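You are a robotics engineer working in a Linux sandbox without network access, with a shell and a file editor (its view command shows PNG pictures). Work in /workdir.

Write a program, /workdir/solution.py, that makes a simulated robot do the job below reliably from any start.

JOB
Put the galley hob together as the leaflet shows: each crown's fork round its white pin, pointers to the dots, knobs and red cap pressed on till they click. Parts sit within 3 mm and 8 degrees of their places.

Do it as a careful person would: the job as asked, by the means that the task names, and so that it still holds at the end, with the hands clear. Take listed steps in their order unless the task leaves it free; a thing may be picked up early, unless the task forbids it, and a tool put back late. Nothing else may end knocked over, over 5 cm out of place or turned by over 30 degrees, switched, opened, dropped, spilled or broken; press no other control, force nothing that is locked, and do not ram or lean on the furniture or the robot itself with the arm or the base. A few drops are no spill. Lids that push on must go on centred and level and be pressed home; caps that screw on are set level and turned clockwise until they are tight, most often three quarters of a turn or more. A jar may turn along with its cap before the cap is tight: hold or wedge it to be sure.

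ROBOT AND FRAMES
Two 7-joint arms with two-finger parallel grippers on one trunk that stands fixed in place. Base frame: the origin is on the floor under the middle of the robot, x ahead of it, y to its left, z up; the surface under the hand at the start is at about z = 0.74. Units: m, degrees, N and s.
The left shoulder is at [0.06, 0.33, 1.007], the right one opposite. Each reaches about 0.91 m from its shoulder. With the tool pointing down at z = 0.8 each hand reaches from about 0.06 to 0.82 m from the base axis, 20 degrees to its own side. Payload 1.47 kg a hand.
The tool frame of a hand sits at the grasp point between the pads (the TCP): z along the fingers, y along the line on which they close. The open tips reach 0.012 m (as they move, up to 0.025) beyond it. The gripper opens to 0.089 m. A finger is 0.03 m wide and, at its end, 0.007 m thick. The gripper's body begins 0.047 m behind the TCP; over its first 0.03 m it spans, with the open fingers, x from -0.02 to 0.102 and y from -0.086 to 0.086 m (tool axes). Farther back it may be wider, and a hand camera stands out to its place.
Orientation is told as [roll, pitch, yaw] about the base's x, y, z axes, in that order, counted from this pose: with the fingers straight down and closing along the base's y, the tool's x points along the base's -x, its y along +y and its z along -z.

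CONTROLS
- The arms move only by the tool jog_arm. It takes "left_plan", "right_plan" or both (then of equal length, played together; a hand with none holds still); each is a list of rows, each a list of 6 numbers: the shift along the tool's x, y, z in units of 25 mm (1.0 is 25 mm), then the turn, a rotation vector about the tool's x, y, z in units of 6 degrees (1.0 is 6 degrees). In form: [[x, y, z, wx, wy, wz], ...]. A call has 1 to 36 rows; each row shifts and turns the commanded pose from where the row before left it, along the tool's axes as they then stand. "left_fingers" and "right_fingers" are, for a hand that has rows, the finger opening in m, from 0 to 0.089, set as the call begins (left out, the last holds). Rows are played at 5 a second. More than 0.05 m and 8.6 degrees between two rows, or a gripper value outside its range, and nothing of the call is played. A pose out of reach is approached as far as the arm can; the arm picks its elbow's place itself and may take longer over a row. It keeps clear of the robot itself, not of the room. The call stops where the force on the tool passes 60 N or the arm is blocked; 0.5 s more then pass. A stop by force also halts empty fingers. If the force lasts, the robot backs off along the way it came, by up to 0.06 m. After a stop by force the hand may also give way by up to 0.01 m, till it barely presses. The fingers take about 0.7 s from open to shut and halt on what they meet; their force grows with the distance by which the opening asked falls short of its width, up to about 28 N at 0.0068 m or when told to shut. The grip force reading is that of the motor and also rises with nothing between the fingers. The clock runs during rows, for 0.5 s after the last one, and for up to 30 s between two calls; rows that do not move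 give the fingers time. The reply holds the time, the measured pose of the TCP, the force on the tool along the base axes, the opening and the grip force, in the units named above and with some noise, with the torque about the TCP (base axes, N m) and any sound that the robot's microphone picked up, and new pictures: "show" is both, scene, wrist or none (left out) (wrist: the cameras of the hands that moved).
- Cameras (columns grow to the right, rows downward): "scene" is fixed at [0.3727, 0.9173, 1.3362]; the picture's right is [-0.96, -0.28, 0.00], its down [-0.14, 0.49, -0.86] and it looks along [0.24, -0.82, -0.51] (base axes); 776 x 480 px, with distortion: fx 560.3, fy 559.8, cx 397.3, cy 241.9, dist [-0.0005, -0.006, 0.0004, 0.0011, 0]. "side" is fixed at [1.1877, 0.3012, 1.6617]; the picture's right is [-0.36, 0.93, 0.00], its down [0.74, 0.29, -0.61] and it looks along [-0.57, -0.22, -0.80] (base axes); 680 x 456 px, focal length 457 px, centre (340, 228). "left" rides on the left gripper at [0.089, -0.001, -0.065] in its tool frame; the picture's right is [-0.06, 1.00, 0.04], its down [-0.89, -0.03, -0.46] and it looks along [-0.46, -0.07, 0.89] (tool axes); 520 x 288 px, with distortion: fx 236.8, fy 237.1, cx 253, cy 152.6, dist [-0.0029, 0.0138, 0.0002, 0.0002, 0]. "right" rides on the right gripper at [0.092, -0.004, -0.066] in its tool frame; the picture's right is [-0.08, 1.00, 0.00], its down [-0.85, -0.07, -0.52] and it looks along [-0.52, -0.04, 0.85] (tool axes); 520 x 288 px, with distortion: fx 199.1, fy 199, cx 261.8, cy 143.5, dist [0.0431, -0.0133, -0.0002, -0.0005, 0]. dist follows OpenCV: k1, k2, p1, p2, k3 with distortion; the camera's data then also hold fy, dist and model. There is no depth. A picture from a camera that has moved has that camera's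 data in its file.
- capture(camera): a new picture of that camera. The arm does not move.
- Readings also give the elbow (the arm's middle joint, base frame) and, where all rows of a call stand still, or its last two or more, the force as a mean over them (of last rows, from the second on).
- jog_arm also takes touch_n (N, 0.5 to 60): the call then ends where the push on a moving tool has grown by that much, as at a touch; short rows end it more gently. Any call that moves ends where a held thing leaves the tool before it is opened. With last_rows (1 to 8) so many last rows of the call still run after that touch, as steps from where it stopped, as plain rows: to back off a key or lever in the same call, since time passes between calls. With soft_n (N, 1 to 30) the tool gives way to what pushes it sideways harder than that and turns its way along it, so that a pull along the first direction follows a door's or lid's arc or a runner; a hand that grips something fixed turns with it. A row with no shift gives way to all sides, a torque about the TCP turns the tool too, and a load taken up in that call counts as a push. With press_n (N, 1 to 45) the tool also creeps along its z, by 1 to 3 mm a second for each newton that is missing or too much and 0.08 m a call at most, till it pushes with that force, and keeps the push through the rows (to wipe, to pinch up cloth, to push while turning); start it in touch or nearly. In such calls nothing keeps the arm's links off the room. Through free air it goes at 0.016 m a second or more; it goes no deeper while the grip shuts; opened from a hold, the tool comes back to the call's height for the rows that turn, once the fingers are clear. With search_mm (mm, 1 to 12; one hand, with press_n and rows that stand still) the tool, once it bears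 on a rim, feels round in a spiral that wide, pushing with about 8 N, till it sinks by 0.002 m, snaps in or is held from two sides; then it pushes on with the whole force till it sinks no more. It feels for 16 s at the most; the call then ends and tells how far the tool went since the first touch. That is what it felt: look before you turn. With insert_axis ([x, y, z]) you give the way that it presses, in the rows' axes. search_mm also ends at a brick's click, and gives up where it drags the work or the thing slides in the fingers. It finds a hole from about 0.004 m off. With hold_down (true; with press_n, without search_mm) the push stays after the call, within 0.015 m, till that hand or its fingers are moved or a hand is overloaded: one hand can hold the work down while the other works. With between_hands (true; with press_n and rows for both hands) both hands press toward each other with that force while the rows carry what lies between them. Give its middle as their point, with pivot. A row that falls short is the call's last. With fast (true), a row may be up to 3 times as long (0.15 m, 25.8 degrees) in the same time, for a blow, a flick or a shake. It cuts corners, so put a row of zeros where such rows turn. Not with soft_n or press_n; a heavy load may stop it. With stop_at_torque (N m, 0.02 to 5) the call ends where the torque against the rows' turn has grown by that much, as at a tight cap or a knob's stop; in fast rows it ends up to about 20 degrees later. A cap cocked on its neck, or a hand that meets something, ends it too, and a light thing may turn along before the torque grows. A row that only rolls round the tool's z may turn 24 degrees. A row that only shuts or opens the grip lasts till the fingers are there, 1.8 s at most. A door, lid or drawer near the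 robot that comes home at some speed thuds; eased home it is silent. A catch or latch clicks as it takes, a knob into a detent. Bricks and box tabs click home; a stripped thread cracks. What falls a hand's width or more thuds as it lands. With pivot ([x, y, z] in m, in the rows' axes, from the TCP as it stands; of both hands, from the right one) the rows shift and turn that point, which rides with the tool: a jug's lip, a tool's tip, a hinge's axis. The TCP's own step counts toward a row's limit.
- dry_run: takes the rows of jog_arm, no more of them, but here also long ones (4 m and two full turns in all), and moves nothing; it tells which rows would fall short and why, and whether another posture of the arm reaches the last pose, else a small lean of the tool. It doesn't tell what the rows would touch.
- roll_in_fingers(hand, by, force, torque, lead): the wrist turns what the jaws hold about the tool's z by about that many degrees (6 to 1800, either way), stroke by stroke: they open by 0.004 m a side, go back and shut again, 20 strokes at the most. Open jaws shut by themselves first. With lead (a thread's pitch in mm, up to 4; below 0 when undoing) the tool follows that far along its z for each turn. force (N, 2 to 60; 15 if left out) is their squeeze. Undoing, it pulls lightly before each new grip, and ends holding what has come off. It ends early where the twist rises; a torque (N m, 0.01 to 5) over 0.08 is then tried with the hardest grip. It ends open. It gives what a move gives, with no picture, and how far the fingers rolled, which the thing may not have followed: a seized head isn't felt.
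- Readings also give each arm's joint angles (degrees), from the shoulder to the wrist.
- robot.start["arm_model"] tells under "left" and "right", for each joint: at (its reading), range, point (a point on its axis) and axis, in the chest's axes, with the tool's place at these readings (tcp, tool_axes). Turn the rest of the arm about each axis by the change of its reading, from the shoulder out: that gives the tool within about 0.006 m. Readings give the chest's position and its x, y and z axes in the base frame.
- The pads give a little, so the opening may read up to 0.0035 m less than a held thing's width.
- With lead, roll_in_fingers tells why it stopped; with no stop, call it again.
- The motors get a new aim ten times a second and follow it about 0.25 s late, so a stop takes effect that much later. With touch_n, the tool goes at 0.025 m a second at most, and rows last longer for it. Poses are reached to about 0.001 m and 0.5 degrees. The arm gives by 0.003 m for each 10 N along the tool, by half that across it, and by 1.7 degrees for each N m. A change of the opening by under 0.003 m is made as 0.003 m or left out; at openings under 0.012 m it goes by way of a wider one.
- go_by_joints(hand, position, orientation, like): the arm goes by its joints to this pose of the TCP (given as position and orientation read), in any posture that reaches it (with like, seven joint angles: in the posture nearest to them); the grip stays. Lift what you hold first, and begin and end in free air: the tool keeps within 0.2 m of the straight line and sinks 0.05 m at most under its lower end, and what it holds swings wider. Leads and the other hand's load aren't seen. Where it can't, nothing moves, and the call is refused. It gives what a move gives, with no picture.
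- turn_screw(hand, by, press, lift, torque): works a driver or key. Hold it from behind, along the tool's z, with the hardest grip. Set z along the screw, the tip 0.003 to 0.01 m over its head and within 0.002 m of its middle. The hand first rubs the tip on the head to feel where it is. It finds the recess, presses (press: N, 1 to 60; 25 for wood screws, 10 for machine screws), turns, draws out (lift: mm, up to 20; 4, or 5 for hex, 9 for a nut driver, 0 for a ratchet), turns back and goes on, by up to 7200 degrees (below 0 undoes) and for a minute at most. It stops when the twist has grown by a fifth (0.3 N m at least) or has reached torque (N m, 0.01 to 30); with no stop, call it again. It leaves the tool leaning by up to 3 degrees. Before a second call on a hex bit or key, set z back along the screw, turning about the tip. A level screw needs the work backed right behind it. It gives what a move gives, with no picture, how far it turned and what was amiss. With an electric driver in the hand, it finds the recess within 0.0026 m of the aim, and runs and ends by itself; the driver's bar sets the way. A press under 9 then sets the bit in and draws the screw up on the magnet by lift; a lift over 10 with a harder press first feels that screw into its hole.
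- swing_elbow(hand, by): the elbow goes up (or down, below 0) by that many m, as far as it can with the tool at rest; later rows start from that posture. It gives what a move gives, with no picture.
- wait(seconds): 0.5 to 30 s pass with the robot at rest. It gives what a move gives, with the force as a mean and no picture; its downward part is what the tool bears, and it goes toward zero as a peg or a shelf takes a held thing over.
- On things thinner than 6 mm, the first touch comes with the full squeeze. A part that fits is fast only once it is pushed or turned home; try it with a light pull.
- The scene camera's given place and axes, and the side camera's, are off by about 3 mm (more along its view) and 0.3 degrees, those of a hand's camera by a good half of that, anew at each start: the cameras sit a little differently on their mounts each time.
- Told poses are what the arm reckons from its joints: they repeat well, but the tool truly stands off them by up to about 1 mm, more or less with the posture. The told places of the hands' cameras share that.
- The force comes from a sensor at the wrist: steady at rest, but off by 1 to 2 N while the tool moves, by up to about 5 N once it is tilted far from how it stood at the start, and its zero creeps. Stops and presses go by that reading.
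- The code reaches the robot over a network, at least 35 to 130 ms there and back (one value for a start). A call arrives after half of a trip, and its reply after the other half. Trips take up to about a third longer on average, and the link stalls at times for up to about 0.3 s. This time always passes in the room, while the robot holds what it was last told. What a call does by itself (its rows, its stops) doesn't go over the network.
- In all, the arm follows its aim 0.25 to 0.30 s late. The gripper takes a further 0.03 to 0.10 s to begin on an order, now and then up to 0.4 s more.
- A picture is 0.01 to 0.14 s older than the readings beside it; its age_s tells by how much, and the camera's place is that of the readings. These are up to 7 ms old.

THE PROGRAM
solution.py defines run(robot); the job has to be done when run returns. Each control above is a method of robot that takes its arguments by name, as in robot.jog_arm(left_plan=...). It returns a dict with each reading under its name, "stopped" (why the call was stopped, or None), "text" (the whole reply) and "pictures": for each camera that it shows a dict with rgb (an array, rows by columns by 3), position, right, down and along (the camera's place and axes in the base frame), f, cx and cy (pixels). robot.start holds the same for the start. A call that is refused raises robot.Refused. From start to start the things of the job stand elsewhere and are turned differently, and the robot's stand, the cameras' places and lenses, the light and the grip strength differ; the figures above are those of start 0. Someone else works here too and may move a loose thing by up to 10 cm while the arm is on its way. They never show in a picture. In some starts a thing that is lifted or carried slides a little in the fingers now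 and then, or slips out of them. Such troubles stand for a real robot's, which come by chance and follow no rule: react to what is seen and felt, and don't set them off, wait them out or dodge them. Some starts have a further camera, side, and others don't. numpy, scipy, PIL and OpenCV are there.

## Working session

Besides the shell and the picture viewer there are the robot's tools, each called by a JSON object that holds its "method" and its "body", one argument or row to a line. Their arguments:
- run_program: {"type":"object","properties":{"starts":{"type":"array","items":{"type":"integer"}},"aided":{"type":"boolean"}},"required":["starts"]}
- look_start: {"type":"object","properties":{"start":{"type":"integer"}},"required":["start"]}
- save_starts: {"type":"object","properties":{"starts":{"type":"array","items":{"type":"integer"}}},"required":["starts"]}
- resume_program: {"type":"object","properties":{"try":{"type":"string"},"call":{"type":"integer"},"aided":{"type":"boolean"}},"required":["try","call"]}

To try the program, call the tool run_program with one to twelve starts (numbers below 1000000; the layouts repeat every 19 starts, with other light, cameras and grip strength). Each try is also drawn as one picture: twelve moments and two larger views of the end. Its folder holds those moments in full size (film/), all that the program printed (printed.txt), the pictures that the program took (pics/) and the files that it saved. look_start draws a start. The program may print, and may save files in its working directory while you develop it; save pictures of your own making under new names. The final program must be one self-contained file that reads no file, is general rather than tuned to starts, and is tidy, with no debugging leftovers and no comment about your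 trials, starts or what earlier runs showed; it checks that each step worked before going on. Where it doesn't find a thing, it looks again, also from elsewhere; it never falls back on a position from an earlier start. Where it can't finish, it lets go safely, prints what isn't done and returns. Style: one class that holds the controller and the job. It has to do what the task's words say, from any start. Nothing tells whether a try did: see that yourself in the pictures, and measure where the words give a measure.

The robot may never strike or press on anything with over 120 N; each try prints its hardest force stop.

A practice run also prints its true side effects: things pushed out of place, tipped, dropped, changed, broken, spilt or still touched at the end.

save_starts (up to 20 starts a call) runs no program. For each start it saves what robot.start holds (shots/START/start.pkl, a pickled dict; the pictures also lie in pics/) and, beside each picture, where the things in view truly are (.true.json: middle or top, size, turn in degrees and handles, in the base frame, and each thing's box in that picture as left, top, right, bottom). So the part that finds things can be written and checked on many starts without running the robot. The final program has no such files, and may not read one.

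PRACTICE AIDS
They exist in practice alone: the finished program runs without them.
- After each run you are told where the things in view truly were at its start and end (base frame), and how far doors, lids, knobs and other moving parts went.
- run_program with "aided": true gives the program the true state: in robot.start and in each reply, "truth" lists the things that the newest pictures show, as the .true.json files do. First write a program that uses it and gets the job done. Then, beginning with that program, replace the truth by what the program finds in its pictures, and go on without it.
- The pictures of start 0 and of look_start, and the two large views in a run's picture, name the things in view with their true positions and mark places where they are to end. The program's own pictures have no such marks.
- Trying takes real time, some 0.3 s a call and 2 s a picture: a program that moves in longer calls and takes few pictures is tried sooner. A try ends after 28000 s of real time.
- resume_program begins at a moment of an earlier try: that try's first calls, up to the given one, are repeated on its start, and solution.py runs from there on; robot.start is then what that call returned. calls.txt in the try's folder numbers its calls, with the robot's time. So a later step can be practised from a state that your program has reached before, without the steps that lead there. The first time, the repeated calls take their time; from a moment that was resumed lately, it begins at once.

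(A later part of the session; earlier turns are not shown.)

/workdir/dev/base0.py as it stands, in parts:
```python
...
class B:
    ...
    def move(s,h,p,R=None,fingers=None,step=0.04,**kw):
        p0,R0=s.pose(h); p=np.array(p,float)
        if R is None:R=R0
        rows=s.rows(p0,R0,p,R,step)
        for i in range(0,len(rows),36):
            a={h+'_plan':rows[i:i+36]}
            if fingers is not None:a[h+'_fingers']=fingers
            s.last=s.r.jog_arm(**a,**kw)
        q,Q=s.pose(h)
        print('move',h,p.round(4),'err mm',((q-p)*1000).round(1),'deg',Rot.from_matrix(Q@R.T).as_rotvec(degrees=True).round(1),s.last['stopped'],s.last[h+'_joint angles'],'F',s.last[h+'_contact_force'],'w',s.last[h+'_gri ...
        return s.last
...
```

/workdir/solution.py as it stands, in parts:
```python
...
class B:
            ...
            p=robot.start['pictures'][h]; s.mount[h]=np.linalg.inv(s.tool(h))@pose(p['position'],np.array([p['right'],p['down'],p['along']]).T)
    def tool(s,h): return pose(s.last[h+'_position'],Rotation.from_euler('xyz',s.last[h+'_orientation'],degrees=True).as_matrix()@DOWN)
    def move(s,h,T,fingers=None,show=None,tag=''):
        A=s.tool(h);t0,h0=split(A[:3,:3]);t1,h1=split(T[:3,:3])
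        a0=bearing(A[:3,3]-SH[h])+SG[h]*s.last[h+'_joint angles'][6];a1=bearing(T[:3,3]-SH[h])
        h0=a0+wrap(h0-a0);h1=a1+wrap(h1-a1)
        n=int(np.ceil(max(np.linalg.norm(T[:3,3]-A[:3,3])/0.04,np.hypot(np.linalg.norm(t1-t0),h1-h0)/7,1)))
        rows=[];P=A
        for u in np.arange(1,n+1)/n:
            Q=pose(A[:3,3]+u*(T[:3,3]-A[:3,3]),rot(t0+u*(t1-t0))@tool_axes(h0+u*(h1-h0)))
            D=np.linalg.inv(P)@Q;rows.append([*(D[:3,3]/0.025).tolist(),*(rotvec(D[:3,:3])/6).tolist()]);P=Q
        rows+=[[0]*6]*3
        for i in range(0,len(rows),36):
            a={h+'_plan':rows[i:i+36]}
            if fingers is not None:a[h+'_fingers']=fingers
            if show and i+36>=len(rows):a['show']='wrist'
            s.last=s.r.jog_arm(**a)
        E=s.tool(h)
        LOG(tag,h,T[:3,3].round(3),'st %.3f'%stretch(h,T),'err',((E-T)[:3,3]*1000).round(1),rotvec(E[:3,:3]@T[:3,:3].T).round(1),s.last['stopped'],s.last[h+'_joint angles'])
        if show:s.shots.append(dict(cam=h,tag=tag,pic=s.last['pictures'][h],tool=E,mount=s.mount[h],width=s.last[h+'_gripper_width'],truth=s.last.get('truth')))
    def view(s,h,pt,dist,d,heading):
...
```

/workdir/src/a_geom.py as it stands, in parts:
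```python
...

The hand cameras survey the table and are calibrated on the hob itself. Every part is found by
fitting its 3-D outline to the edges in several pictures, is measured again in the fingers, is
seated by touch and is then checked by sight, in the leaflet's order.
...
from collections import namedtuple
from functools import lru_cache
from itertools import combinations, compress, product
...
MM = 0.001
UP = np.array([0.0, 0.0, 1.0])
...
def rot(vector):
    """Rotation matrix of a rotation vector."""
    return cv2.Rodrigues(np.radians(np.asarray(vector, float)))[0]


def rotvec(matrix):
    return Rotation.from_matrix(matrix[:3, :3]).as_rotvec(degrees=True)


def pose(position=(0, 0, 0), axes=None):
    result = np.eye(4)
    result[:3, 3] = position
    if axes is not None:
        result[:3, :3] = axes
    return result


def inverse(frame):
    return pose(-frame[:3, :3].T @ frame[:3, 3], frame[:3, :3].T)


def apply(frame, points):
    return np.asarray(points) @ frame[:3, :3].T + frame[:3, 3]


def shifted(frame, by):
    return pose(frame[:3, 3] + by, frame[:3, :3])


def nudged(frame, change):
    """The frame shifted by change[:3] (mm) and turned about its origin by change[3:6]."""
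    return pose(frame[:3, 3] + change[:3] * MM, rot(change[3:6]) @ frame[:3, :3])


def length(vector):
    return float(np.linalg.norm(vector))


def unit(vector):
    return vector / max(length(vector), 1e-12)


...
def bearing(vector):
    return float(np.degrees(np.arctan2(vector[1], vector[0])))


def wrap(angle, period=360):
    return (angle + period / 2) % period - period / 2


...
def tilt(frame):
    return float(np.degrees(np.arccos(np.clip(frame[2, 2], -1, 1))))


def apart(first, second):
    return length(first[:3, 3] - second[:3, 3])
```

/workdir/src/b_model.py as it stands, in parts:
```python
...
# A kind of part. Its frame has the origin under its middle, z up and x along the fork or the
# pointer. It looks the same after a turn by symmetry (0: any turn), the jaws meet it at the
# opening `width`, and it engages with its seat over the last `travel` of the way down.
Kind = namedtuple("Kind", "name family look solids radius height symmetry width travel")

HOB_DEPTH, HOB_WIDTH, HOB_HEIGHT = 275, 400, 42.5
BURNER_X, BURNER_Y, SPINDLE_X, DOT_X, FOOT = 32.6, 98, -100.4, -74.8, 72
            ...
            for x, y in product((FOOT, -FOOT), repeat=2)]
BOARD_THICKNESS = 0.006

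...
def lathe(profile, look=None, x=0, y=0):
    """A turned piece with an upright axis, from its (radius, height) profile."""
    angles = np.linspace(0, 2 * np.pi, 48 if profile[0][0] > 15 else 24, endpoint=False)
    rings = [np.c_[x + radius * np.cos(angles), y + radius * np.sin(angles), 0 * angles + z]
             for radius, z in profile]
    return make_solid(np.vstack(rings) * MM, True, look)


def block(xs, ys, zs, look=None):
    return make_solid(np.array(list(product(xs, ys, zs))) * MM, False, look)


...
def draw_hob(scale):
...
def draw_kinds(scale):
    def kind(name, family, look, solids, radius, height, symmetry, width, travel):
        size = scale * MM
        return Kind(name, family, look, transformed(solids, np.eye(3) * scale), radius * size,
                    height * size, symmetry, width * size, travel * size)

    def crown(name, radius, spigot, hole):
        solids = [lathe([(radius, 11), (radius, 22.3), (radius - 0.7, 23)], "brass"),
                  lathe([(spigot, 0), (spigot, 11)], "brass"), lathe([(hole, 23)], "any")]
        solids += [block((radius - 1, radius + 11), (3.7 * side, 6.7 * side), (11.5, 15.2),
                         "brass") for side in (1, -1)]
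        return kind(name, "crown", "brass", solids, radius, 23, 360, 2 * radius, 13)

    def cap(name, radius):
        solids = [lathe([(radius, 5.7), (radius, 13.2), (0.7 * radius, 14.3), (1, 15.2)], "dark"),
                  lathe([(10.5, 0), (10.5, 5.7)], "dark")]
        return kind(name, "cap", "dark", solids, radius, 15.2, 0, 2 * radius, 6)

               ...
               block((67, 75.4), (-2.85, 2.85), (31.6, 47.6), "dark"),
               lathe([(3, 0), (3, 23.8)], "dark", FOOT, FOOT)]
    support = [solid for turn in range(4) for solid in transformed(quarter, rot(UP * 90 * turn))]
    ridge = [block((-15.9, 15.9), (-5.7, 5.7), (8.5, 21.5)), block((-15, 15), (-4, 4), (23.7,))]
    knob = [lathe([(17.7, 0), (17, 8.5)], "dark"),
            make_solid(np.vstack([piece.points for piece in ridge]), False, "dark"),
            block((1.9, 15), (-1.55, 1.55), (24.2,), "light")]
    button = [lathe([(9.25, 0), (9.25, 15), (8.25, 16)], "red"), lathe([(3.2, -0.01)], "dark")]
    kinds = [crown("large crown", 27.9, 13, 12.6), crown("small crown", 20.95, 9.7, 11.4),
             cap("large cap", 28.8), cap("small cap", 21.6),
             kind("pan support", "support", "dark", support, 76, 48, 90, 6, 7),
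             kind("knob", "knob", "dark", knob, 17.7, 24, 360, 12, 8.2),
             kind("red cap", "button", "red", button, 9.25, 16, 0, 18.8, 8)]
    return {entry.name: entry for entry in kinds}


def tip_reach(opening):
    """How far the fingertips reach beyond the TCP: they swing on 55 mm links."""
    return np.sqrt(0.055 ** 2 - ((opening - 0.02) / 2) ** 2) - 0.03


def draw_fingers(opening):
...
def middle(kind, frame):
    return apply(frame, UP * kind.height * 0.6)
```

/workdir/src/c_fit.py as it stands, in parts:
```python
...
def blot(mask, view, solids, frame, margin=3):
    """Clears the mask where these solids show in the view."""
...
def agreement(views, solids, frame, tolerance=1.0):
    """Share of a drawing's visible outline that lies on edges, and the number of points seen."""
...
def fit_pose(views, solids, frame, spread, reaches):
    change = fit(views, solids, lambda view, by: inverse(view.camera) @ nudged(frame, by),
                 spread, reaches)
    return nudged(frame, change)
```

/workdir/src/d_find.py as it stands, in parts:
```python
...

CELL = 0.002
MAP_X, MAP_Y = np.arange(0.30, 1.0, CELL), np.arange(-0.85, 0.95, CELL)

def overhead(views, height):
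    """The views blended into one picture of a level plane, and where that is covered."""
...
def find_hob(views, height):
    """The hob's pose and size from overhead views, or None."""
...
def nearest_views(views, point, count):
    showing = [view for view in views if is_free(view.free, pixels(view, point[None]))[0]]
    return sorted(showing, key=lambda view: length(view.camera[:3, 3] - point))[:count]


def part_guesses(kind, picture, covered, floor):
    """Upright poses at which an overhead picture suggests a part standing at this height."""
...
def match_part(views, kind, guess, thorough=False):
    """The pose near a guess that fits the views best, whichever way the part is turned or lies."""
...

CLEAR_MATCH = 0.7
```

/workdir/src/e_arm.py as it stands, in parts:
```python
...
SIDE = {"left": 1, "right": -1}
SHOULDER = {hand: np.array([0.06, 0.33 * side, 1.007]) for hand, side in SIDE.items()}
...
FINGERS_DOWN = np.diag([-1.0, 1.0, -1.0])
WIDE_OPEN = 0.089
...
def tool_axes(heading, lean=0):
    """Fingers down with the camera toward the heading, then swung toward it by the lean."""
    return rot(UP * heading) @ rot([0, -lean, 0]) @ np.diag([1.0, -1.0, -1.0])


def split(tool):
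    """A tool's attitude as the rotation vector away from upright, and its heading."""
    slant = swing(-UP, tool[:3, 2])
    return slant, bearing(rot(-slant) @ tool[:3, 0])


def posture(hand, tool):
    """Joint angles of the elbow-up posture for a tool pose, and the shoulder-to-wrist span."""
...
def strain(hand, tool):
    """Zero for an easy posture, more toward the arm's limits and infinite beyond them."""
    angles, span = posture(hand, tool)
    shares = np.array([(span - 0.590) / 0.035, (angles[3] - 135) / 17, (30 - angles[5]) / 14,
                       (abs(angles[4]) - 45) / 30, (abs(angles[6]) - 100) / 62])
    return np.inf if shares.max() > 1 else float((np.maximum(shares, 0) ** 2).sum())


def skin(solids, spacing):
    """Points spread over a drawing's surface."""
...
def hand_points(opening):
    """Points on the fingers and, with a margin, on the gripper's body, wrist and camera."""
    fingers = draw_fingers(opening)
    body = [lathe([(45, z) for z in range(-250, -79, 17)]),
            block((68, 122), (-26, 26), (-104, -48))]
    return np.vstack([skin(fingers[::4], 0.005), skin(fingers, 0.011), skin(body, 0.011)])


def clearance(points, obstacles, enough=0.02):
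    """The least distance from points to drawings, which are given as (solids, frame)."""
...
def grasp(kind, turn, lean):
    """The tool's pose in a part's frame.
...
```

View /workdir/v/a.png

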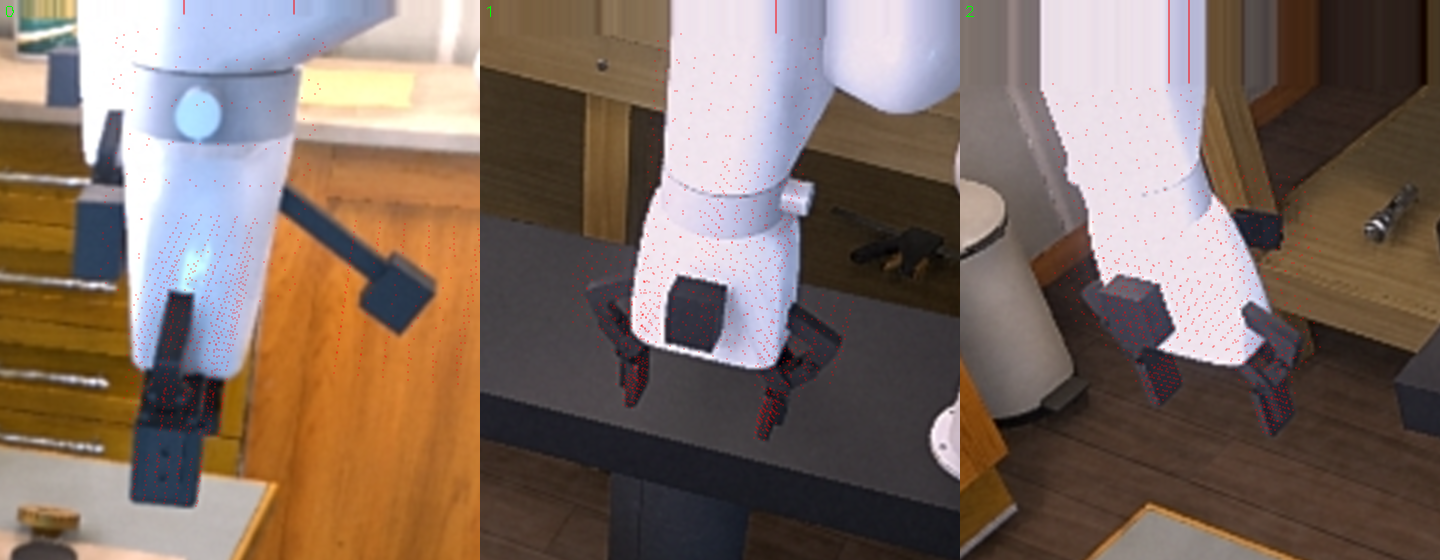

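```bash
cd /workdir && python3 - <<'E'
import re
p='src/b_model.py';s=open(p).read()
s=s.replace('''# pointer. It looks the same after a turn by symmetry (0: any turn), the jaws meet it at the
# opening `width`, and it engages with its seat over the last `travel` of the way down.
Kind = namedtuple("Kind", "name family look solids radius height symmetry width travel")''','''# pointer. It looks the same after a turn by `symmetry` (0: any turn), the jaws meet it at the
# opening `width`, and it engages with its seat over the last `travel` of the way down. `hold` is
# the point that the pads take (distance from the axis, height), how far in from the fingertips it
# should lie, and how far below it they may reach.
Kind = namedtuple("Kind", "name family look solids radius height symmetry width travel hold")''')
s=s.replace('''symmetry, width, travel):
        size''','''symmetry, width, travel, hold):
        size''').replace("symmetry, width * size, travel * size)","symmetry, width * size, travel * size, np.array(hold) * size)")
s=s.replace('''radius, 23, 360, 2 * radius, 13)''','''radius, 23, 360, 2 * radius, 13,
                    (0, 17, 7, 11))''')
s=s.replace('''radius, 15.2, 0, 2 * radius, 6)''','''radius, 15.2, 0, 2 * radius, 6,
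                    (0, 10, 3.8, 4))''')
s=s.replace("48, 90, 6, 7),","48, 90, 6, 7, (42, 44, 7, 11)),").replace("24, 360, 12, 8.2),","24, 360, 12, 8.2, (0, 17, 7, 7.5)),").replace("16, 0, 18.8, 8)]","16, 0, 18.8, 8, (0, 9, 5, 7))]")
open(p,'w').write(s)
p='src/e_arm.py';s=open(p).read()
s=s.replace("lathe([(45, z) for z in range(-250, -79, 17)])","lathe([(min(45, 12 - z / 4), z) for z in range(-250, -79, 17)])")
open(p,'w').write(s)
p='src/d_find.py';s=open(p).read()
s=s.replace("\n\nCLEAR_MATCH = 0.7\n","").replace("CELL = 0.002\n","CLEAR_MATCH, FAIR_MATCH = 0.65, 0.45\nCELL = 0.002\n")
open(p,'w').write(s)
E
cat > src/f_job.py <<'E'
# ----------------------------------------------------------------------------------- the job

# The leaflet's steps: label, kind, and the seat in the hob's frame (mm) with its bearing.
STEPS = [("large crown", "large crown", (BURNER_X, BURNER_Y, 0), 180),
         ("small crown", "small crown", (BURNER_X, -BURNER_Y, 0), 180),
         ("large cap", "large cap", (BURNER_X, BURNER_Y, 17.3), 0),
         ("small cap", "small cap", (BURNER_X, -BURNER_Y, 17.3), 0),
         ("left pan support", "pan support", (BURNER_X, BURNER_Y, 1), 0),
         ("right pan support", "pan support", (BURNER_X, -BURNER_Y, 1), 0),
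         ("left knob", "knob", (SPINDLE_X, BURNER_Y, 3), 0),
         ("right knob", "knob", (SPINDLE_X, -BURNER_Y, 3), 0),
         ("red cap", "red cap", (SPINDLE_X, 0, 3), 0)]

# Flat spots of the hob's top (mm) where a part can be set down and taken again.
LAYBYS = [(-92, 155, 0), (-92, -155, 0), (-92, 49, 0), (-92, -49, 0)]

TURNS = np.arange(0, 360, 15)
LEANS = np.array([-24, -16, -8, 0, 8, 16, 24, 32, 42, 52])
REGRASP_COST = 3.0
STILL = [0.0] * 6
TABLE_GUESS = 0.74


class HobFitter:
    """Works with one hand at a time, while the other waits beside the table."""

    def __init__(self, robot):
        self.robot = robot
        self.reply = robot.start
        self.hand = "left"
        self.lens = {hand: np.eye(4) for hand in SIDE}
        self.hobs = {}
        self.scale, self.hob_solids, self.furniture = 1.0, [], []
        self.parts, self.homes = [], []
        self.held, self.in_hand = None, None

    # ------------------------------------------------------------------------------ moving

    def read(self, name):
        return self.reply[f"{self.hand}_{name}"]

    @property
    def tool(self):
        turn = Rotation.from_euler("xyz", self.read("orientation"), degrees=True)
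        return pose(self.read("position"), turn.as_matrix() @ FINGERS_DOWN)

    @property
    def hob(self):
        return self.hobs[self.hand]

    def path(self, waypoints, step):
        """Poses at most a step apart, with the wrist turning the way that its range allows."""
        def coordinates(tool, wrist):
            slant, heading = split(tool)
            near = bearing(tool[:3, 3] - SHOULDER[self.hand]) + SIDE[self.hand] * wrist
            return np.array([*tool[:3, 3], *slant, near + wrap(heading - near)])

        poses, start = [], coordinates(self.tool, self.read("joint angles")[6])
        for goal in waypoints:
            end = coordinates(goal, posture(self.hand, goal)[0][6])
            if length((end - start)[:2]) < 0.05 and abs(wrap(end[6] - start[6])) < 12:
                end[6] = start[6] + wrap(end[6] - start[6])
            count = int(max(length((end - start)[:3]) / step, length((end - start)[3:]) / 7.5)) + 1
            poses += [pose(at[:3], rot(at[3:6]) @ tool_axes(at[6]))
                      for at in np.linspace(start, end, count + 1)]
            start = end
        return poses[1:]

    def jog(self, rows, opening=None, **options):
        """Plays rows. True if they ran to their end."""
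        options[f"{self.hand}_plan"] = rows
        if opening is not None:
            options[f"{self.hand}_fingers"] = float(np.clip(opening, 0, WIDE_OPEN))
        self.reply = self.robot.jog_arm(**options)
        if self.held and self.read("gripper_width") < 0.4 * self.held.kind.width:
            self.held.frame, self.held = self.tool @ self.in_hand, None
            raise RuntimeError("it slipped out of the fingers")
        return not self.reply["stopped"]

    def move(self, *waypoints, step=0.04, look=False, **options):
        poses = [self.tool] + self.path(waypoints, step)
        changes = [inverse(start) @ end for start, end in zip(poses, poses[1:])]
        rows = [np.r_[change[:3, 3] / 0.025, rotvec(change) / 6].tolist() for change in changes]
        rows += [STILL] * 2 * look
        for first in range(0, len(rows), 36):
            if look and first + 36 >= len(rows):
                options["show"] = "wrist"
            if not self.jog(rows[first:first + 36], **options):
                return False
        log("      move", goal=waypoints[-1], at=self.tool, q=self.read("joint angles"))  # dev
        return True

    def settle(self, goal):
        """Takes out what a move has missed its goal by."""
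        for _ in range(3):
            if apart(self.tool, goal) > 0.0003 or length(rotvec(inverse(goal) @ self.tool)) > 0.3:
                self.move(goal, step=0.005, touch_n=8)

    def travel(self, goal, opening=None, look=False):
        """Goes up, across and down to a goal, no higher than it takes to clear everything."""
        start, step = self.tool, 0.022 if self.held else 0.04
        points = hand_points(round(max(opening or 0, self.read("gripper_width")), 2))
        if self.held:
            points = np.vstack([points, apply(self.in_hand, skin(self.held.kind.solids, 0.01))])
        obstacles = self.obstacles(self.held)
        for height in min(start[2, 3], goal[2, 3]) + np.arange(0, 0.2, 0.012):
            corners = [shifted(end, UP * max(height - end[2, 3], 0)) for end in (start, goal)]
            crossing = self.path(corners, 0.02)[len(self.path(corners[:1], 0.02)):]
            allowed = max(self.exposure(apply(end, points)) for end in corners) + 0.005
            if all(clearance(apply(tool, points), obstacles, 0.014) >= 0.014
                   and self.exposure(apply(tool, points)) < allowed for tool in crossing):
                break
        if apart(start, corners[0]) > 0.002:
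            self.move(corners[0], step=step)
        self.raise_elbow()
        if not self.move(corners[1], goal, step=step, opening=opening, look=look):
            raise RuntimeError("the arm was stopped on its way")

    def raise_elbow(self):
        """Brings the arm back to its elbow-up posture, if it has drifted and the hand is high."""
        tool = self.tool
        if abs(self.read("joint angles")[2]) > 35 and tool[2, 3] > 0.88 and not self.held:
            with suppress(self.robot.Refused):
                self.reply = self.robot.go_by_joints(
                    hand=self.hand, position=self.read("position"),
                    orientation=self.read("orientation"), like=posture(self.hand, tool)[0].tolist())

    def park(self):
        side = SIDE[self.hand]
        lifted = shifted(self.tool, UP * max(0.93 - self.tool[2, 3], 0))
        self.move(lifted, pose([0.38, 0.55 * side, 1.03], tool_axes(35 * side)))
        self.raise_elbow()

    def use(self, hand):
        if hand != self.hand:
            self.park()
            self.hand = hand

    # ----------------------------------------------------------------------------- looking

    def view(self):
        """The newest picture of the working hand's camera."""
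        picture = self.reply["pictures"][self.hand]
        axes = np.array([picture["right"], picture["down"], picture["along"]]).T
        told = pose(picture["position"], Rotation.from_matrix(axes).as_matrix())
        view = SimpleNamespace(
            hand=self.hand, told=told, camera=told @ self.lens[self.hand],
            image=cv2.GaussianBlur(np.asarray(picture["rgb"], np.float32), (0, 0), 0.7),
            focal=np.array([picture["f"], picture.get("fy", picture["f"])]),
            centre=np.array([picture["cx"], picture["cy"]]),
            distortion=np.array(picture.get("dist", [0] * 5)))
        view.free = np.pad(np.ones(np.subtract(view.image.shape[:2], 8), np.uint8), 4)
        blot(view.free, view, draw_fingers(self.read("gripper_width")), self.tool, 5)
        keep(self, view, picture)  # dev
        return view

    def camera_mount(self, hand):
        """The camera's place and line of sight in the tool's frame."""
        start = self.robot.start
        picture = start["pictures"][hand]
        axes = Rotation.from_euler("xyz", start[f"{hand}_orientation"], degrees=True).as_matrix()
        offset = np.subtract(picture["position"], start[f"{hand}_position"])
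        return np.array([offset, picture["along"]]) @ axes @ FINGERS_DOWN

    def look(self, point, distance, turn=0, lean=30):
        """A view of a point, from as near to the wished side and lean as is easy and clear."""
        place, sight = self.camera_mount(self.hand)
        azimuth = bearing(point - SHOULDER[self.hand])
        choices = sorted(product(range(-120, 121, 15), range(-10, 66, 5), (0, 0.03, 0.07, 0.14)),
                         key=lambda c: abs(c[0] - turn) / 3 + abs(c[1] - lean) + 500 * c[2])
        for turn, lean, back in choices:
            axes = tool_axes(azimuth + turn, lean)
            tool = pose(point - axes @ (place + sight * (distance + back)), axes)
            points = apply(tool, hand_points(WIDE_OPEN))
            if (strain(self.hand, tool) < 1 and self.exposure(points) < 0.005
                    and clearance(points, self.obstacles()) >= 0.02):
                self.travel(tool, WIDE_OPEN, look=True)
                return self.view()
        raise RuntimeError("no view of it is within reach")

    def look_round(self, point, distance=0.2):
        """Three views of a point, beginning on the side that the hand is turned to."""
        side = 1 if SIDE[self.hand] * self.read("joint angles")[6] > 0 else -1
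        return [self.look(point, distance, turn * side, lean)
                for turn, lean in ((75, 0), (0, 30), (-75, 0))]

    def survey(self, shift=0.0):
        """Views of the whole work from above."""
        views = []
        for hand in sorted(SIDE, key=lambda hand: hand != self.hand):
            self.use(hand)
            for column in range(6, 0, -1) if hand == "left" else range(-5, 1):
                near = column % 2
                point = np.array([0.70 - 0.14 * near + shift, 0.12 * column + shift, TABLE_GUESS])
                turn = -bearing(point - SHOULDER[hand])
                views.append(self.look(point, 0.35, turn, 30 - 5 * near))
        return views

    def measure_hob(self, views, frame, scale):
        """Fits the hob's pose and size together with the error in each camera's mounting."""
        solids, scales = draw_hob(scale), []
        for hand in sorted(SIDE, key=lambda hand: hand != self.hand):
            self.use(hand)
            own = [view for view in views if view.hand == hand]
            for x, y, distance, turn, lean in ((0, 0, 0.26, 0, 30), (-0.03, 0.04, 0.21, 75, 5),
                                               (-0.06, 0.04, 0.19, 0, 0),
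                                               (-0.03, 0.04, 0.21, -75, 5),
                                               (0.03, 0.09, 0.18, 0, 25)):
                own.append(self.look(apply(frame, [x, y * SIDE[hand], 0]), distance, turn, lean))

            def placing(view, by):
                camera = view.told @ nudged(np.eye(4), by[7:])
                return inverse(camera) @ nudged(frame, by) @ pose(axes=np.eye(3) * (1 + by[6] / 100))

            found = fit(own, solids, placing, [5, 5, 5, 0.1, 0.1, 1, 1, 2, 2, 2, 0.25, 0.25, 0.25],
                        [8, 6, 4, 3, 3, 2, 2, 1.5, 1.5])
            self.hobs[hand], self.lens[hand] = nudged(frame, found), nudged(np.eye(4), found[7:])
            scales.append(scale * (1 + found[6] / 100))
            log("calibrated", hand, found, scales)  # dev
        for view in views:
            view.camera = view.told @ self.lens[view.hand]
        self.set_scale(np.mean(scales))

    def set_scale(self, scale):
        board = -HOB_HEIGHT * scale
        self.scale, self.hob_solids = scale, draw_hob(scale)
        self.furniture = [block((-175, 150), (-410, 410), (board - 50, board)),
                          block((-300, 500), (-900, 900), (board - 200, board - BOARD_THICKNESS))]
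        kinds = draw_kinds(scale)
        self.parts = [SimpleNamespace(label=label, kind=kinds[name], frame=None, done=False,
                                      seat=pose(np.array(seat) * MM * scale, rot(UP * turn)))
                      for label, name, seat, turn in STEPS]

    def local_hob(self, views):
        """The hob's pose as these views show it, which takes out the arm's error near them."""
        masked = [SimpleNamespace(**{**vars(view), "free": view.free.copy()}) for view in views]
        for view, part in product(masked, self.parts):
            if part.frame is not None:
                blot(view.free, view, part.kind.solids, part.frame)
        return fit_pose(masked, self.hob_solids, self.hob, [1, 1, 0.5, 0.03, 0.03, 0.1], [3, 2, 1.5])

    def spot(self, views, wanted, on_hob):
        """Gives each wanted part the best-matching place in overhead views that no other has."""
        floors = [self.hob[2, 3] - HOB_HEIGHT * MM * self.scale - 0.002]
        if on_hob:
            floors.append(self.hob[2, 3])
        else:
            for view in views:
                blot(view.free, view, self.hob_solids[:1], self.hob, 1)
        matches = []
        for kind, floor in product({part.kind.name: part.kind for part in wanted}.values(), floors):
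            for guess in part_guesses(kind, *overhead(views, floor + 0.65 * kind.height), floor):
                near = nearest_views(views, middle(kind, guess), 3)
                matches.append((*match_part(near, kind, guess), kind))
        for part in wanted:
            part.frame = None
        for frame, score, kind in sorted(matches, key=lambda match: -match[1]):
            takers = [part for part in wanted if part.frame is None and part.kind is kind]
            taken = any(part.frame is not None and (part.kind.family == "support") == (kind.family == "support")
                        and length((middle(part.kind, part.frame) - middle(kind, frame))[:2])
                        < 0.7 * (kind.radius + part.kind.radius) for part in self.parts)
            if takers and not taken and score > 0.2:
                takers[0].frame = frame
                self.homes.append(frame[:2, 3])
                log("spotted", takers[0].label, frame, score, truth_error(self, kind, frame))  # dev

    def measure(self, part):
        """Measures a part's pose from close by. None if it is not where it was last seen."""
        kind = part.kind
        views = self.look_round(middle(kind, part.frame), 0.23 if kind.family == "support" else 0.19)
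        frame, score = match_part(views, kind, part.frame, thorough=True)
        log("  measured", part.label, self.hand, frame, score, truth_error(self, kind, frame))  # dev
        if score < FAIR_MATCH:
            return None
        part.frame = frame
        return views

    def search(self, part):
        """Looks for a part around its last place, and then over the whole table."""
        for wide in ([False] if part.frame is not None else []) + [True]:
            if wide:
                views = self.survey(np.random.uniform(-0.03, 0.03))
            else:
                views = self.look_round(np.append(part.frame[:2, 3], TABLE_GUESS), 0.33)
            self.spot(views, [part], on_hob=True)
            if part.frame is not None:
                self.use(self.nearest_hand(part.frame))
                views = self.measure(part)
                if views:
                    return views
        part.frame = None
        raise RuntimeError("it was not found")

    def nearest_hand(self, frame):
        return min(SIDE, key=lambda hand: length(frame[:3, 3] - SHOULDER[hand]) - 0.05 * (hand == self.hand))

    def measure_held(self, view):
        """Updates the held part's pose in the fingers."""
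        kind, tool = self.held.kind, self.tool
        centre = pose(apply(inverse(self.in_hand), UP * tip_reach(kind.width) * 0.75))

        def placed(by):
            return nudged(self.in_hand @ centre, by) @ inverse(centre)

        results = []
        for spread, reaches, bonus in (([0.7, 0.7, 0.7, 0.3, 1, 1], [3, 2, 2], 0.04),
                                       ([4, 0.7, 4, 0.3, 6, 4], [12, 8, 5, 3, 2, 2], 0)):
            by = fit([view], kind.solids, lambda view, by: inverse(view.camera) @ tool @ placed(by),
                     spread, reaches)
            results.append((agreement([view], kind.solids, tool @ placed(by), 1.3)[0] + bonus, by))
        log("  in hand", *results[0], *results[1])  # dev
        self.in_hand = placed(max(results, key=lambda result: result[0])[1])
        self.held.frame = tool @ self.in_hand
        log("    held", truth_error(self, kind, self.held.frame))  # dev

    def is_seated(self, part, views):
        offset = inverse(self.local_hob(views) @ part.seat) @ part.frame
        turn = wrap(bearing(offset[:3, 0]), part.kind.symmetry) if part.kind.symmetry else 0
        if length(offset[:3, 3]) < 0.03: log("  SEATED?", part.label, offset[:3, 3] / MM, tilt(offset), turn)  # dev
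        return (length(offset[:2, 3]) < 0.0028 and offset[2, 3] < 0.002 and tilt(offset) < 5
                and abs(turn) < 6)

    # ---------------------------------------------------------------------------- planning

    def obstacles(self, but=None):
        if not self.hobs:
            return []
        return [(self.hob_solids, self.hob), (self.furniture, self.hob)] + [
            (part.kind.solids, part.frame) for part in self.parts
            if part is not but and part.frame is not None]

    def exposure(self, points):
        """How deep points reach into the space beside and behind the kit, where things stand."""
        if not self.hobs:
            return 0.0
        x, y, z = apply(inverse(self.hob), points).T
        depth = np.minimum(0.085 - z, np.maximum(np.abs(y) - 0.44, x - 0.16))
        for home in self.homes if depth.max() > 0 else []:
            depth = np.minimum(depth, np.hypot(*(points[:, :2] - home).T) - 0.085)
        return max(depth.max(), 0.0)

    def grasp_costs(self, hand, part, frame, any_turn=False):
        """How awkward each grasp (turn by lean) of a part at this pose is for a hand."""
        kind, obstacles = part.kind, self.obstacles(part)
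        opening = round(kind.width + 0.016, 3)
        points = hand_points(opening) + UP * (tip_reach(kind.width) - tip_reach(opening))
        period, play = {"crown": (180, 30), "knob": (180, 0),
                        "support": (90, 0)}.get(kind.family, (360, 180))
        costs = np.full((len(TURNS), len(LEANS)), np.inf)
        for (i, turn), (j, lean) in product(enumerate(TURNS), enumerate(LEANS)):
            if any_turn or abs(wrap(turn, period)) <= play:
                tool = frame @ grasp(kind, turn, lean)
                cost = strain(hand, tool)
                gap = clearance(apply(tool, points), obstacles, 0.006) if cost < np.inf else 0
                if gap > 0.001:
                    costs[i, j] = (cost + (lean / 20) ** 2 + 400 * (0.006 - gap)
                                   + 4 * tool[2, 1] ** 2 + 100 * self.exposure(apply(tool, points)))
        return costs

    def plan(self, part):
        """The hand, grasp and destination of the next transfer: to the seat, or to a lay-by."""
        count = len(TURNS)
        spins = range(0, count, max(part.kind.symmetry * count // 360, 1))
        picks = {hand: self.grasp_costs(hand, part, part.frame) + 0.3 * (hand != self.hand)
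                 for hand in SIDE}
        seats = {hand: self.grasp_costs(hand, part, self.hob @ part.seat) for hand in SIDE}
        options = []

        def offer(hand, puts, place, spin, rest):
            costs = picks[hand] + np.roll(puts, -spin, axis=0)
            i, j = np.unravel_index(np.argmin(costs), costs.shape)
            options.append(SimpleNamespace(
                cost=costs[i, j] + rest, hand=hand, grasp=grasp(part.kind, TURNS[i], LEANS[j]),
                turn=TURNS[i], lean=LEANS[j],  # dev
                place=place @ pose(axes=rot(UP * TURNS[spin])), final=not rest))

        for hand, spin in product(SIDE, spins):
            offer(hand, seats[hand], part.seat, spin, 0)
        direct = min(option.cost for option in options)
        floor = min(map(np.min, picks.values())) + min(map(np.min, seats.values()))
        if direct >= floor + REGRASP_COST or direct > REGRASP_COST and part.kind.family != "support":
            for layby in LAYBYS:
                place = pose(np.array(layby) * MM * self.scale)
                ring = lathe([(part.kind.radius / MM + 10, 8), (10, 8)]).points
                if clearance(apply(self.hob @ place, ring), self.obstacles(part)) < 0.004:
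                    continue
                puts = {hand: self.grasp_costs(hand, part, self.hob @ place, True) for hand in SIDE}
                for spin in range(count):
                    rest = min((np.roll(puts[hand], -spin, 0) + np.roll(seats[hand], -last, 0)).min()
                               for hand, last in product(SIDE, spins))
                    for hand in SIDE:
                        offer(hand, puts[hand], place, spin, REGRASP_COST + rest)
        best = min(options, key=lambda option: option.cost)
        log("  plan", part.label, best.hand, best.turn, best.lean, best.final, best.place, best.cost, direct)  # dev
        if best.cost == np.inf:
            raise RuntimeError("no grasp of it is within reach")
        return best

    # ---------------------------------------------------------------------------- handling

    def backed_off(self, tool, distance):
        """The tool drawn upward along the faces of its pads."""
        return shifted(tool, unit(UP - tool[:3, 1] * tool[2, 1]) * distance)

    def pick(self, part, plan, views):
        kind = part.kind
        self.travel(self.backed_off(part.frame @ plan.grasp, 0.04), kind.width + 0.016, look=True)
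        view = self.view()
        seen = fit_pose([view], kind.solids, part.frame, [3, 3, 0.3, 0.3, 0.3, 2], [5, 3, 2])
        score = agreement([view], kind.solids, seen)[0]
        log("  last look", (seen - part.frame)[:3, 3] / MM, score)  # dev
        if score < 0.35 or apart(seen, part.frame) > 0.003:
            raise RuntimeError("it has been moved")
        part.frame = fit_pose(views + [view] * 2, kind.solids, part.frame, [1, 1, 1, 1, 1, 1], [2, 1.5])
        log("  joint", truth_error(self, kind, part.frame))  # dev
        goal = part.frame @ plan.grasp
        self.move(goal, step=0.004, touch_n=5)
        if apart(self.tool, goal) > 0.004:
            raise RuntimeError("the fingers met something on the way to it")
        self.settle(goal)
        self.jog([STILL], opening=0)
        log("  gripped", self.read("gripper_width"), kind.width, self.read("contact_force"))  # dev
        if abs(self.read("gripper_width") - kind.width + 0.001) > 0.0035:
            self.jog([STILL], opening=kind.width + 0.016)
            raise RuntimeError("the fingers did not close on it")
        self.held, self.in_hand = part, inverse(self.tool) @ part.frame
        self.in_hand[1, 3] = 0
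        self.move(self.backed_off(self.tool, 0.02), step=0.008)

    def put(self, part, plan):
        """Carries the held part to its destination and lowers it until it rests there."""
        kind = part.kind
        entry = kind.travel + 0.002 if plan.final else 0.004
        place = self.hob @ plan.place
        for attempt in range(4):
            hover = shifted(place, UP * (entry + 0.014)) @ inverse(self.in_hand)
            if attempt:
                self.move(hover, step=0.008, look=True)
            else:
                self.travel(hover, look=True)
            view = self.view()
            self.measure_held(view)
            place = self.local_hob([view]) @ plan.place
            log("  local hob", (place - self.hob @ plan.place)[:3, 3] / MM)  # dev
            goal = place @ inverse(self.in_hand)
            self.settle(shifted(goal, UP * entry))
            self.move(shifted(goal, -UP * 0.005), step=0.001, touch_n=3)
            log("  touched", (self.tool - goal)[:3, 3] / MM, self.read("contact_force"), truth_error(self, kind, place))  # dev
            if not plan.final:
                return
            down = (-UP @ self.tool[:3, :3]).tolist()
            if kind.family in ("knob", "button"):
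                self.jog([STILL] * 10, press_n=25, search_mm=3, insert_axis=down)
                log("  pressed", (self.tool - goal)[:3, 3] / MM, self.read("contact_force"), truth_error(self, kind, place))  # dev
            elif self.tool[2, 3] - goal[2, 3] > 0.0025:
                self.jog([STILL] * 5, press_n=6, search_mm=4, insert_axis=down)
                log("  searched", (self.tool - goal)[:3, 3] / MM, self.read("contact_force"), truth_error(self, kind, place))  # dev
            if self.tool[2, 3] - goal[2, 3] < 0.0025:
                return

    def release(self):
        part, self.held = self.held, None
        part.frame = self.tool @ self.in_hand
        self.jog([STILL], opening=part.kind.width + 0.012)
        self.move(self.backed_off(self.tool, 0.035), step=0.012)

    def fit_part(self, part):
        """One try at a part: measures it and, unless it is seated, moves it a stage on."""
        if part.frame is not None and apart(part.frame, self.hob @ part.seat) > 0.02:
            self.use(self.plan(part).hand)
        views = part.frame is not None and self.measure(part) or self.search(part)
        part.done = self.is_seated(part, views)
        if not part.done:
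            plan = self.plan(part)
            if plan.hand == self.hand:
                self.pick(part, plan, views)
                self.put(part, plan)
                self.release()
            self.use(plan.hand)

    def find_kit(self):
        for shift in (0, 0.04, -0.04):
            views = self.survey(shift)
            found = find_hob(views, TABLE_GUESS + 0.052)
            if found:
                break
        else:
            raise RuntimeError("the hob was not found")
        self.hobs = dict.fromkeys(SIDE, found[0])
        self.set_scale(found[1])
        self.measure_hob(views, *found)
        self.spot(views, self.parts, on_hob=False)
        for left, right in combinations(self.parts, 2):
            if left.kind is right.kind and right.frame is not None:
                right.frame, left.frame = sorted([left.frame, right.frame], key=lambda f: f[1, 3])

    def run(self):
        for self.hand in SIDE:
            self.park()
        self.find_kit()
        for part in self.parts:
            if skip(part): continue  # dev
            for _ in range(5):
                try:
                    self.fit_part(part)
                except RuntimeError as setback:
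                    print(f"{part.label}: {setback}")
                if part.done:
                    break
            else:
                print("NOT DONE", part.label)
        self.park()


def run(robot):
    HobFitter(robot).run()
E
sed -i 's/^BOARD_THICKNESS = 0.006/BOARD_THICKNESS = 6/' src/b_model.py
sed -i 's/^from functools import lru_cache/from contextlib import suppress\nfrom functools import lru_cache/' src/a_geom.py
cat > dev/wrapper.py <<'E'


# ---- development wrapper
import pickle, time, traceback, builtins
_LOG=open('log.txt','w');_VIEWS=[];_T0=time.time();_R=[None]
_NAMES={'large burner crown':('large crown',-90,(5.6,0,11.5)),'small burner crown':('small crown',-90,(5.5,0,11.5)),'large burner cap':('large cap',0,(0,0,7.6)),'small burner cap':('small cap',0,(0,0,7.6)),'control knob':('knob',90,(0,0,12)),'igniter cap':('red cap',0,(0,0,8)),'pan support':('pan support',0,(0,0,24))}
def _f(x):
    if isinstance(x,np.ndarray) and x.shape==(4,4): return '<%.4f %.4f %.4f b%.1f t%.1f>'%(*x[:3,3],bearing(x[:3,0]),tilt(x))
    if isinstance(x,(np.ndarray,list,tuple)): return '['+' '.join(_f(y) for y in x)+']'
    if isinstance(x,float): return '%.4f'%x if 0.003<abs(x)<0.09 and round(x,4)==x else '%.2f'%x if abs(x)<10 else '%.1f'%x
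    return str(x)
def log(*a,goal=None,at=None,q=None):
    if goal is not None: a+=('%.3f %.3f %.3f h%.0f l%.0f'%(*goal[:3,3],split(goal)[1],length(split(goal)[0])),'err',(at-goal)[:3,3]/MM,rotvec(at@inverse(goal)),[int(x) for x in q])
    builtins.print(*map(_f,a),file=_LOG,flush=True)
def print(*a): builtins.print(*a);log('PRINT',*a)
def keep(job,view,picture):
    d={k:v for k,v in vars(view).items() if k not in('image','free')}
    d.update(png=cv2.imencode('.png',np.asarray(picture['rgb']))[1].tobytes(),tool=job.tool,width=job.read('gripper_width'),call=_R[0].n,truth=job.reply.get('truth'),held=job.held and job.held.label,in_hand=job.in_hand,
      frames={p.label:p.frame for p in job.parts},hob=job.hobs.get(job.hand),scale=job.scale)
    log('     view',len(_VIEWS));_VIEWS.append(d)
def truth_error(job,kind,frame):
    T=[t for t in job.reply.get('truth') or [] if _NAMES.get(t['name'],[0])[0]==kind.name]
    if not T:return ''
    _,dy,c=_NAMES[T[0]['name']];p=apply(frame,np.array(c)*MM*job.scale)
    t=min(T,key=lambda t:length(p-t['centre']))
    return 'est-true '+_f((p-t['centre'])/MM)+(' yaw %.1f'%wrap(bearing(frame[:3,0])-t['yaw']-dy,kind.symmetry) if kind.symmetry else '')+' tilt %.0f/%s'%(tilt(frame),t['tilt'])
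def skip(part): return bool(ONLY) and not any(w in part.label for w in ONLY)
class _Spy:
    def __init__(s,r): s.r=r;s.start=r.start;s.Refused=r.Refused;s.n=0;s.keys=set(r.start)
    def __getattr__(s,name):
        def call(**k):
            r=getattr(s.r,name)(**k);s.n+=1
            extra={x:r[x] for x in r if x not in s.keys and 'mean force' not in x and x!='truth'}
            if r['stopped'] or extra or name!='jog_arm' or 'press_n' in k: log('    call',s.n,r['clock'],name,{x:v for x,v in k.items() if 'plan' not in x and x not in('like','insert_axis')},(r['stopped'] or '')[:230],extra or '')
            s.clock=r['clock'];return r
        return call
def run(robot):
    _R[0]=_Spy(robot)
    try: HobFitter(_R[0]).run()
    except Exception: print(traceback.format_exc()[-900:])
    pickle.dump(_VIEWS,open('views.pkl','wb'));print('calls',_R[0].n,'views',len(_VIEWS),'clock',_R[0].clock,'real %.0f cpu %.0f'%(time.time()-_T0,time.process_time()))
E
cat > build.py <<'E'
"""build.py [dev [word,word]] : concatenates src/*.py into solution.py"""
import sys,glob,re
s='\n\n\n'.join(open(f).read().strip('\n') for f in sorted(glob.glob('/workdir/src/*.py')))+'\n'
if len(sys.argv)>1:
    s+=open('/workdir/dev/wrapper.py').read()+'ONLY=%r\n'%(sys.argv[2].split(',') if len(sys.argv)>2 and sys.argv[2] else [])
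    if len(sys.argv)>3: s+=open(sys.argv[3]).read()
else: s=''.join(l for l in s.splitlines(True) if not l.rstrip().endswith('# dev'))
open('/workdir/solution.py','w').write(s);compile(s,'solution.py','exec');print(len(s.splitlines()),'lines')
E
python3 build.py dev
```

```text
1245 lines
```

{"method": "run_program", "body": {
  "starts": [0,1],
  "aided": true
}}

```text
start 0: the program ran to its end; ended at 696 s after 266 calls; force stops 0; side effects: none; picture: runs/007_start0/film.png
truly, at the start (base frame, m): large burner crown middle [0.604, -0.418, 0.753], turned 31.0 degrees; large burner cap middle [0.59, -0.337, 0.753], turned -5.0 degrees; pan support middle [0.738, -0.289, 0.769], turned 172.0 degrees; small burner crown middle [0.644, 0.298, 0.757], turned -75.0 degrees; small burner cap middle [0.776, 0.455, 0.753], turned 145.0 degrees; pan support middle [0.791, 0.326, 0.769], turned 74.0 degrees; control knob middle [0.465, -0.304, 0.752], turned -154.0 degrees; control knob middle [0.581, 0.45, 0.757], turned -163.0 degrees; igniter cap middle [0.516, -0.114, 0.754], turned 1.0 degrees; hob pan middle [0.694, 0.029, 0.778], turned -95.0 degrees; hob kit board middle [0.682, 0.03, 0.743], turned -95.0 degrees
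truly, at the end (base frame, m): large burner crown middle [0.604, -0.42, 0.753], turned 32.0 degrees; large burner cap middle [0.734, 0.12, 0.8], turned 130.0 degrees; pan support middle [0.715, -0.07, 0.81], turned 85.0 degrees; small burner crown middle [0.71, -0.069, 0.799], turned -96.0 degrees; small burner cap middle [0.716, -0.07, 0.811], turned 50.0 degrees; pan support middle [0.734, 0.121, 0.81], turned 85.0 degrees; control knob middle [0.587, -0.058, 0.801], turned -95.0 degrees; control knob middle [0.604, 0.132, 0.802], turned -97.0 degrees; igniter cap middle [0.596, 0.037, 0.797], turned 36.0 degrees
large crown: no grasp of it is within reach
large crown: no grasp of it is within reach
large crown: no grasp of it is within reach
large crown: no grasp of it is within reach
large crown: no grasp of it is within reach
NOT DONE large crown
right pan support: the fingers met something on the way to it
calls 266 views 112 clock 696.0 real 785 cpu 44

start 1: the program ran to its end; ended at 619 s after 240 calls; force stops 0; side effects: none; picture: runs/007_start1/film.png
truly, at the start (base frame, m): large burner crown middle [0.658, -0.291, 0.749], turned 23.0 degrees; large burner cap middle [0.553, -0.311, 0.739], turned -19.0 degrees; pan support middle [0.767, -0.16, 0.762], turned 94.0 degrees; small burner crown middle [0.607, 0.384, 0.749], turned -67.0 degrees; small burner cap middle [0.554, 0.562, 0.742], turned 108.0 degrees; pan support middle [0.764, 0.501, 0.759], turned -24.0 degrees; control knob middle [0.501, 0.075, 0.744], turned -83.0 degrees; control knob middle [0.545, 0.431, 0.75], turned -127.0 degrees; igniter cap middle [0.522, -0.107, 0.74], turned 173.0 degrees; hob pan middle [0.692, 0.134, 0.772], turned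 -87.0 degrees; hob kit board middle [0.68, 0.133, 0.735], turned -87.0 degrees
truly, at the end (base frame, m): large burner crown middle [0.715, 0.233, 0.793], turned -87.0 degrees; large burner cap middle [0.721, 0.234, 0.806], turned 70.0 degrees; pan support middle [0.73, 0.036, 0.804], turned 93.0 degrees; small burner crown middle [0.724, 0.036, 0.793], turned -87.0 degrees; small burner cap middle [0.73, 0.036, 0.806], turned -37.0 degrees; pan support middle [0.72, 0.234, 0.804], turned -87.0 degrees; control knob middle [0.596, 0.029, 0.795], turned -87.0 degrees; control knob middle [0.586, 0.227, 0.795], turned -86.0 degrees; igniter cap middle [0.522, -0.107, 0.74], turned 173.0 degrees
red cap: no grasp of it is within reach
red cap: no grasp of it is within reach
red cap: no grasp of it is within reach
red cap: no grasp of it is within reach
red cap: no grasp of it is within reach
NOT DONE red cap
calls 240 views 96 clock 618.9 real 686 cpu 35
```

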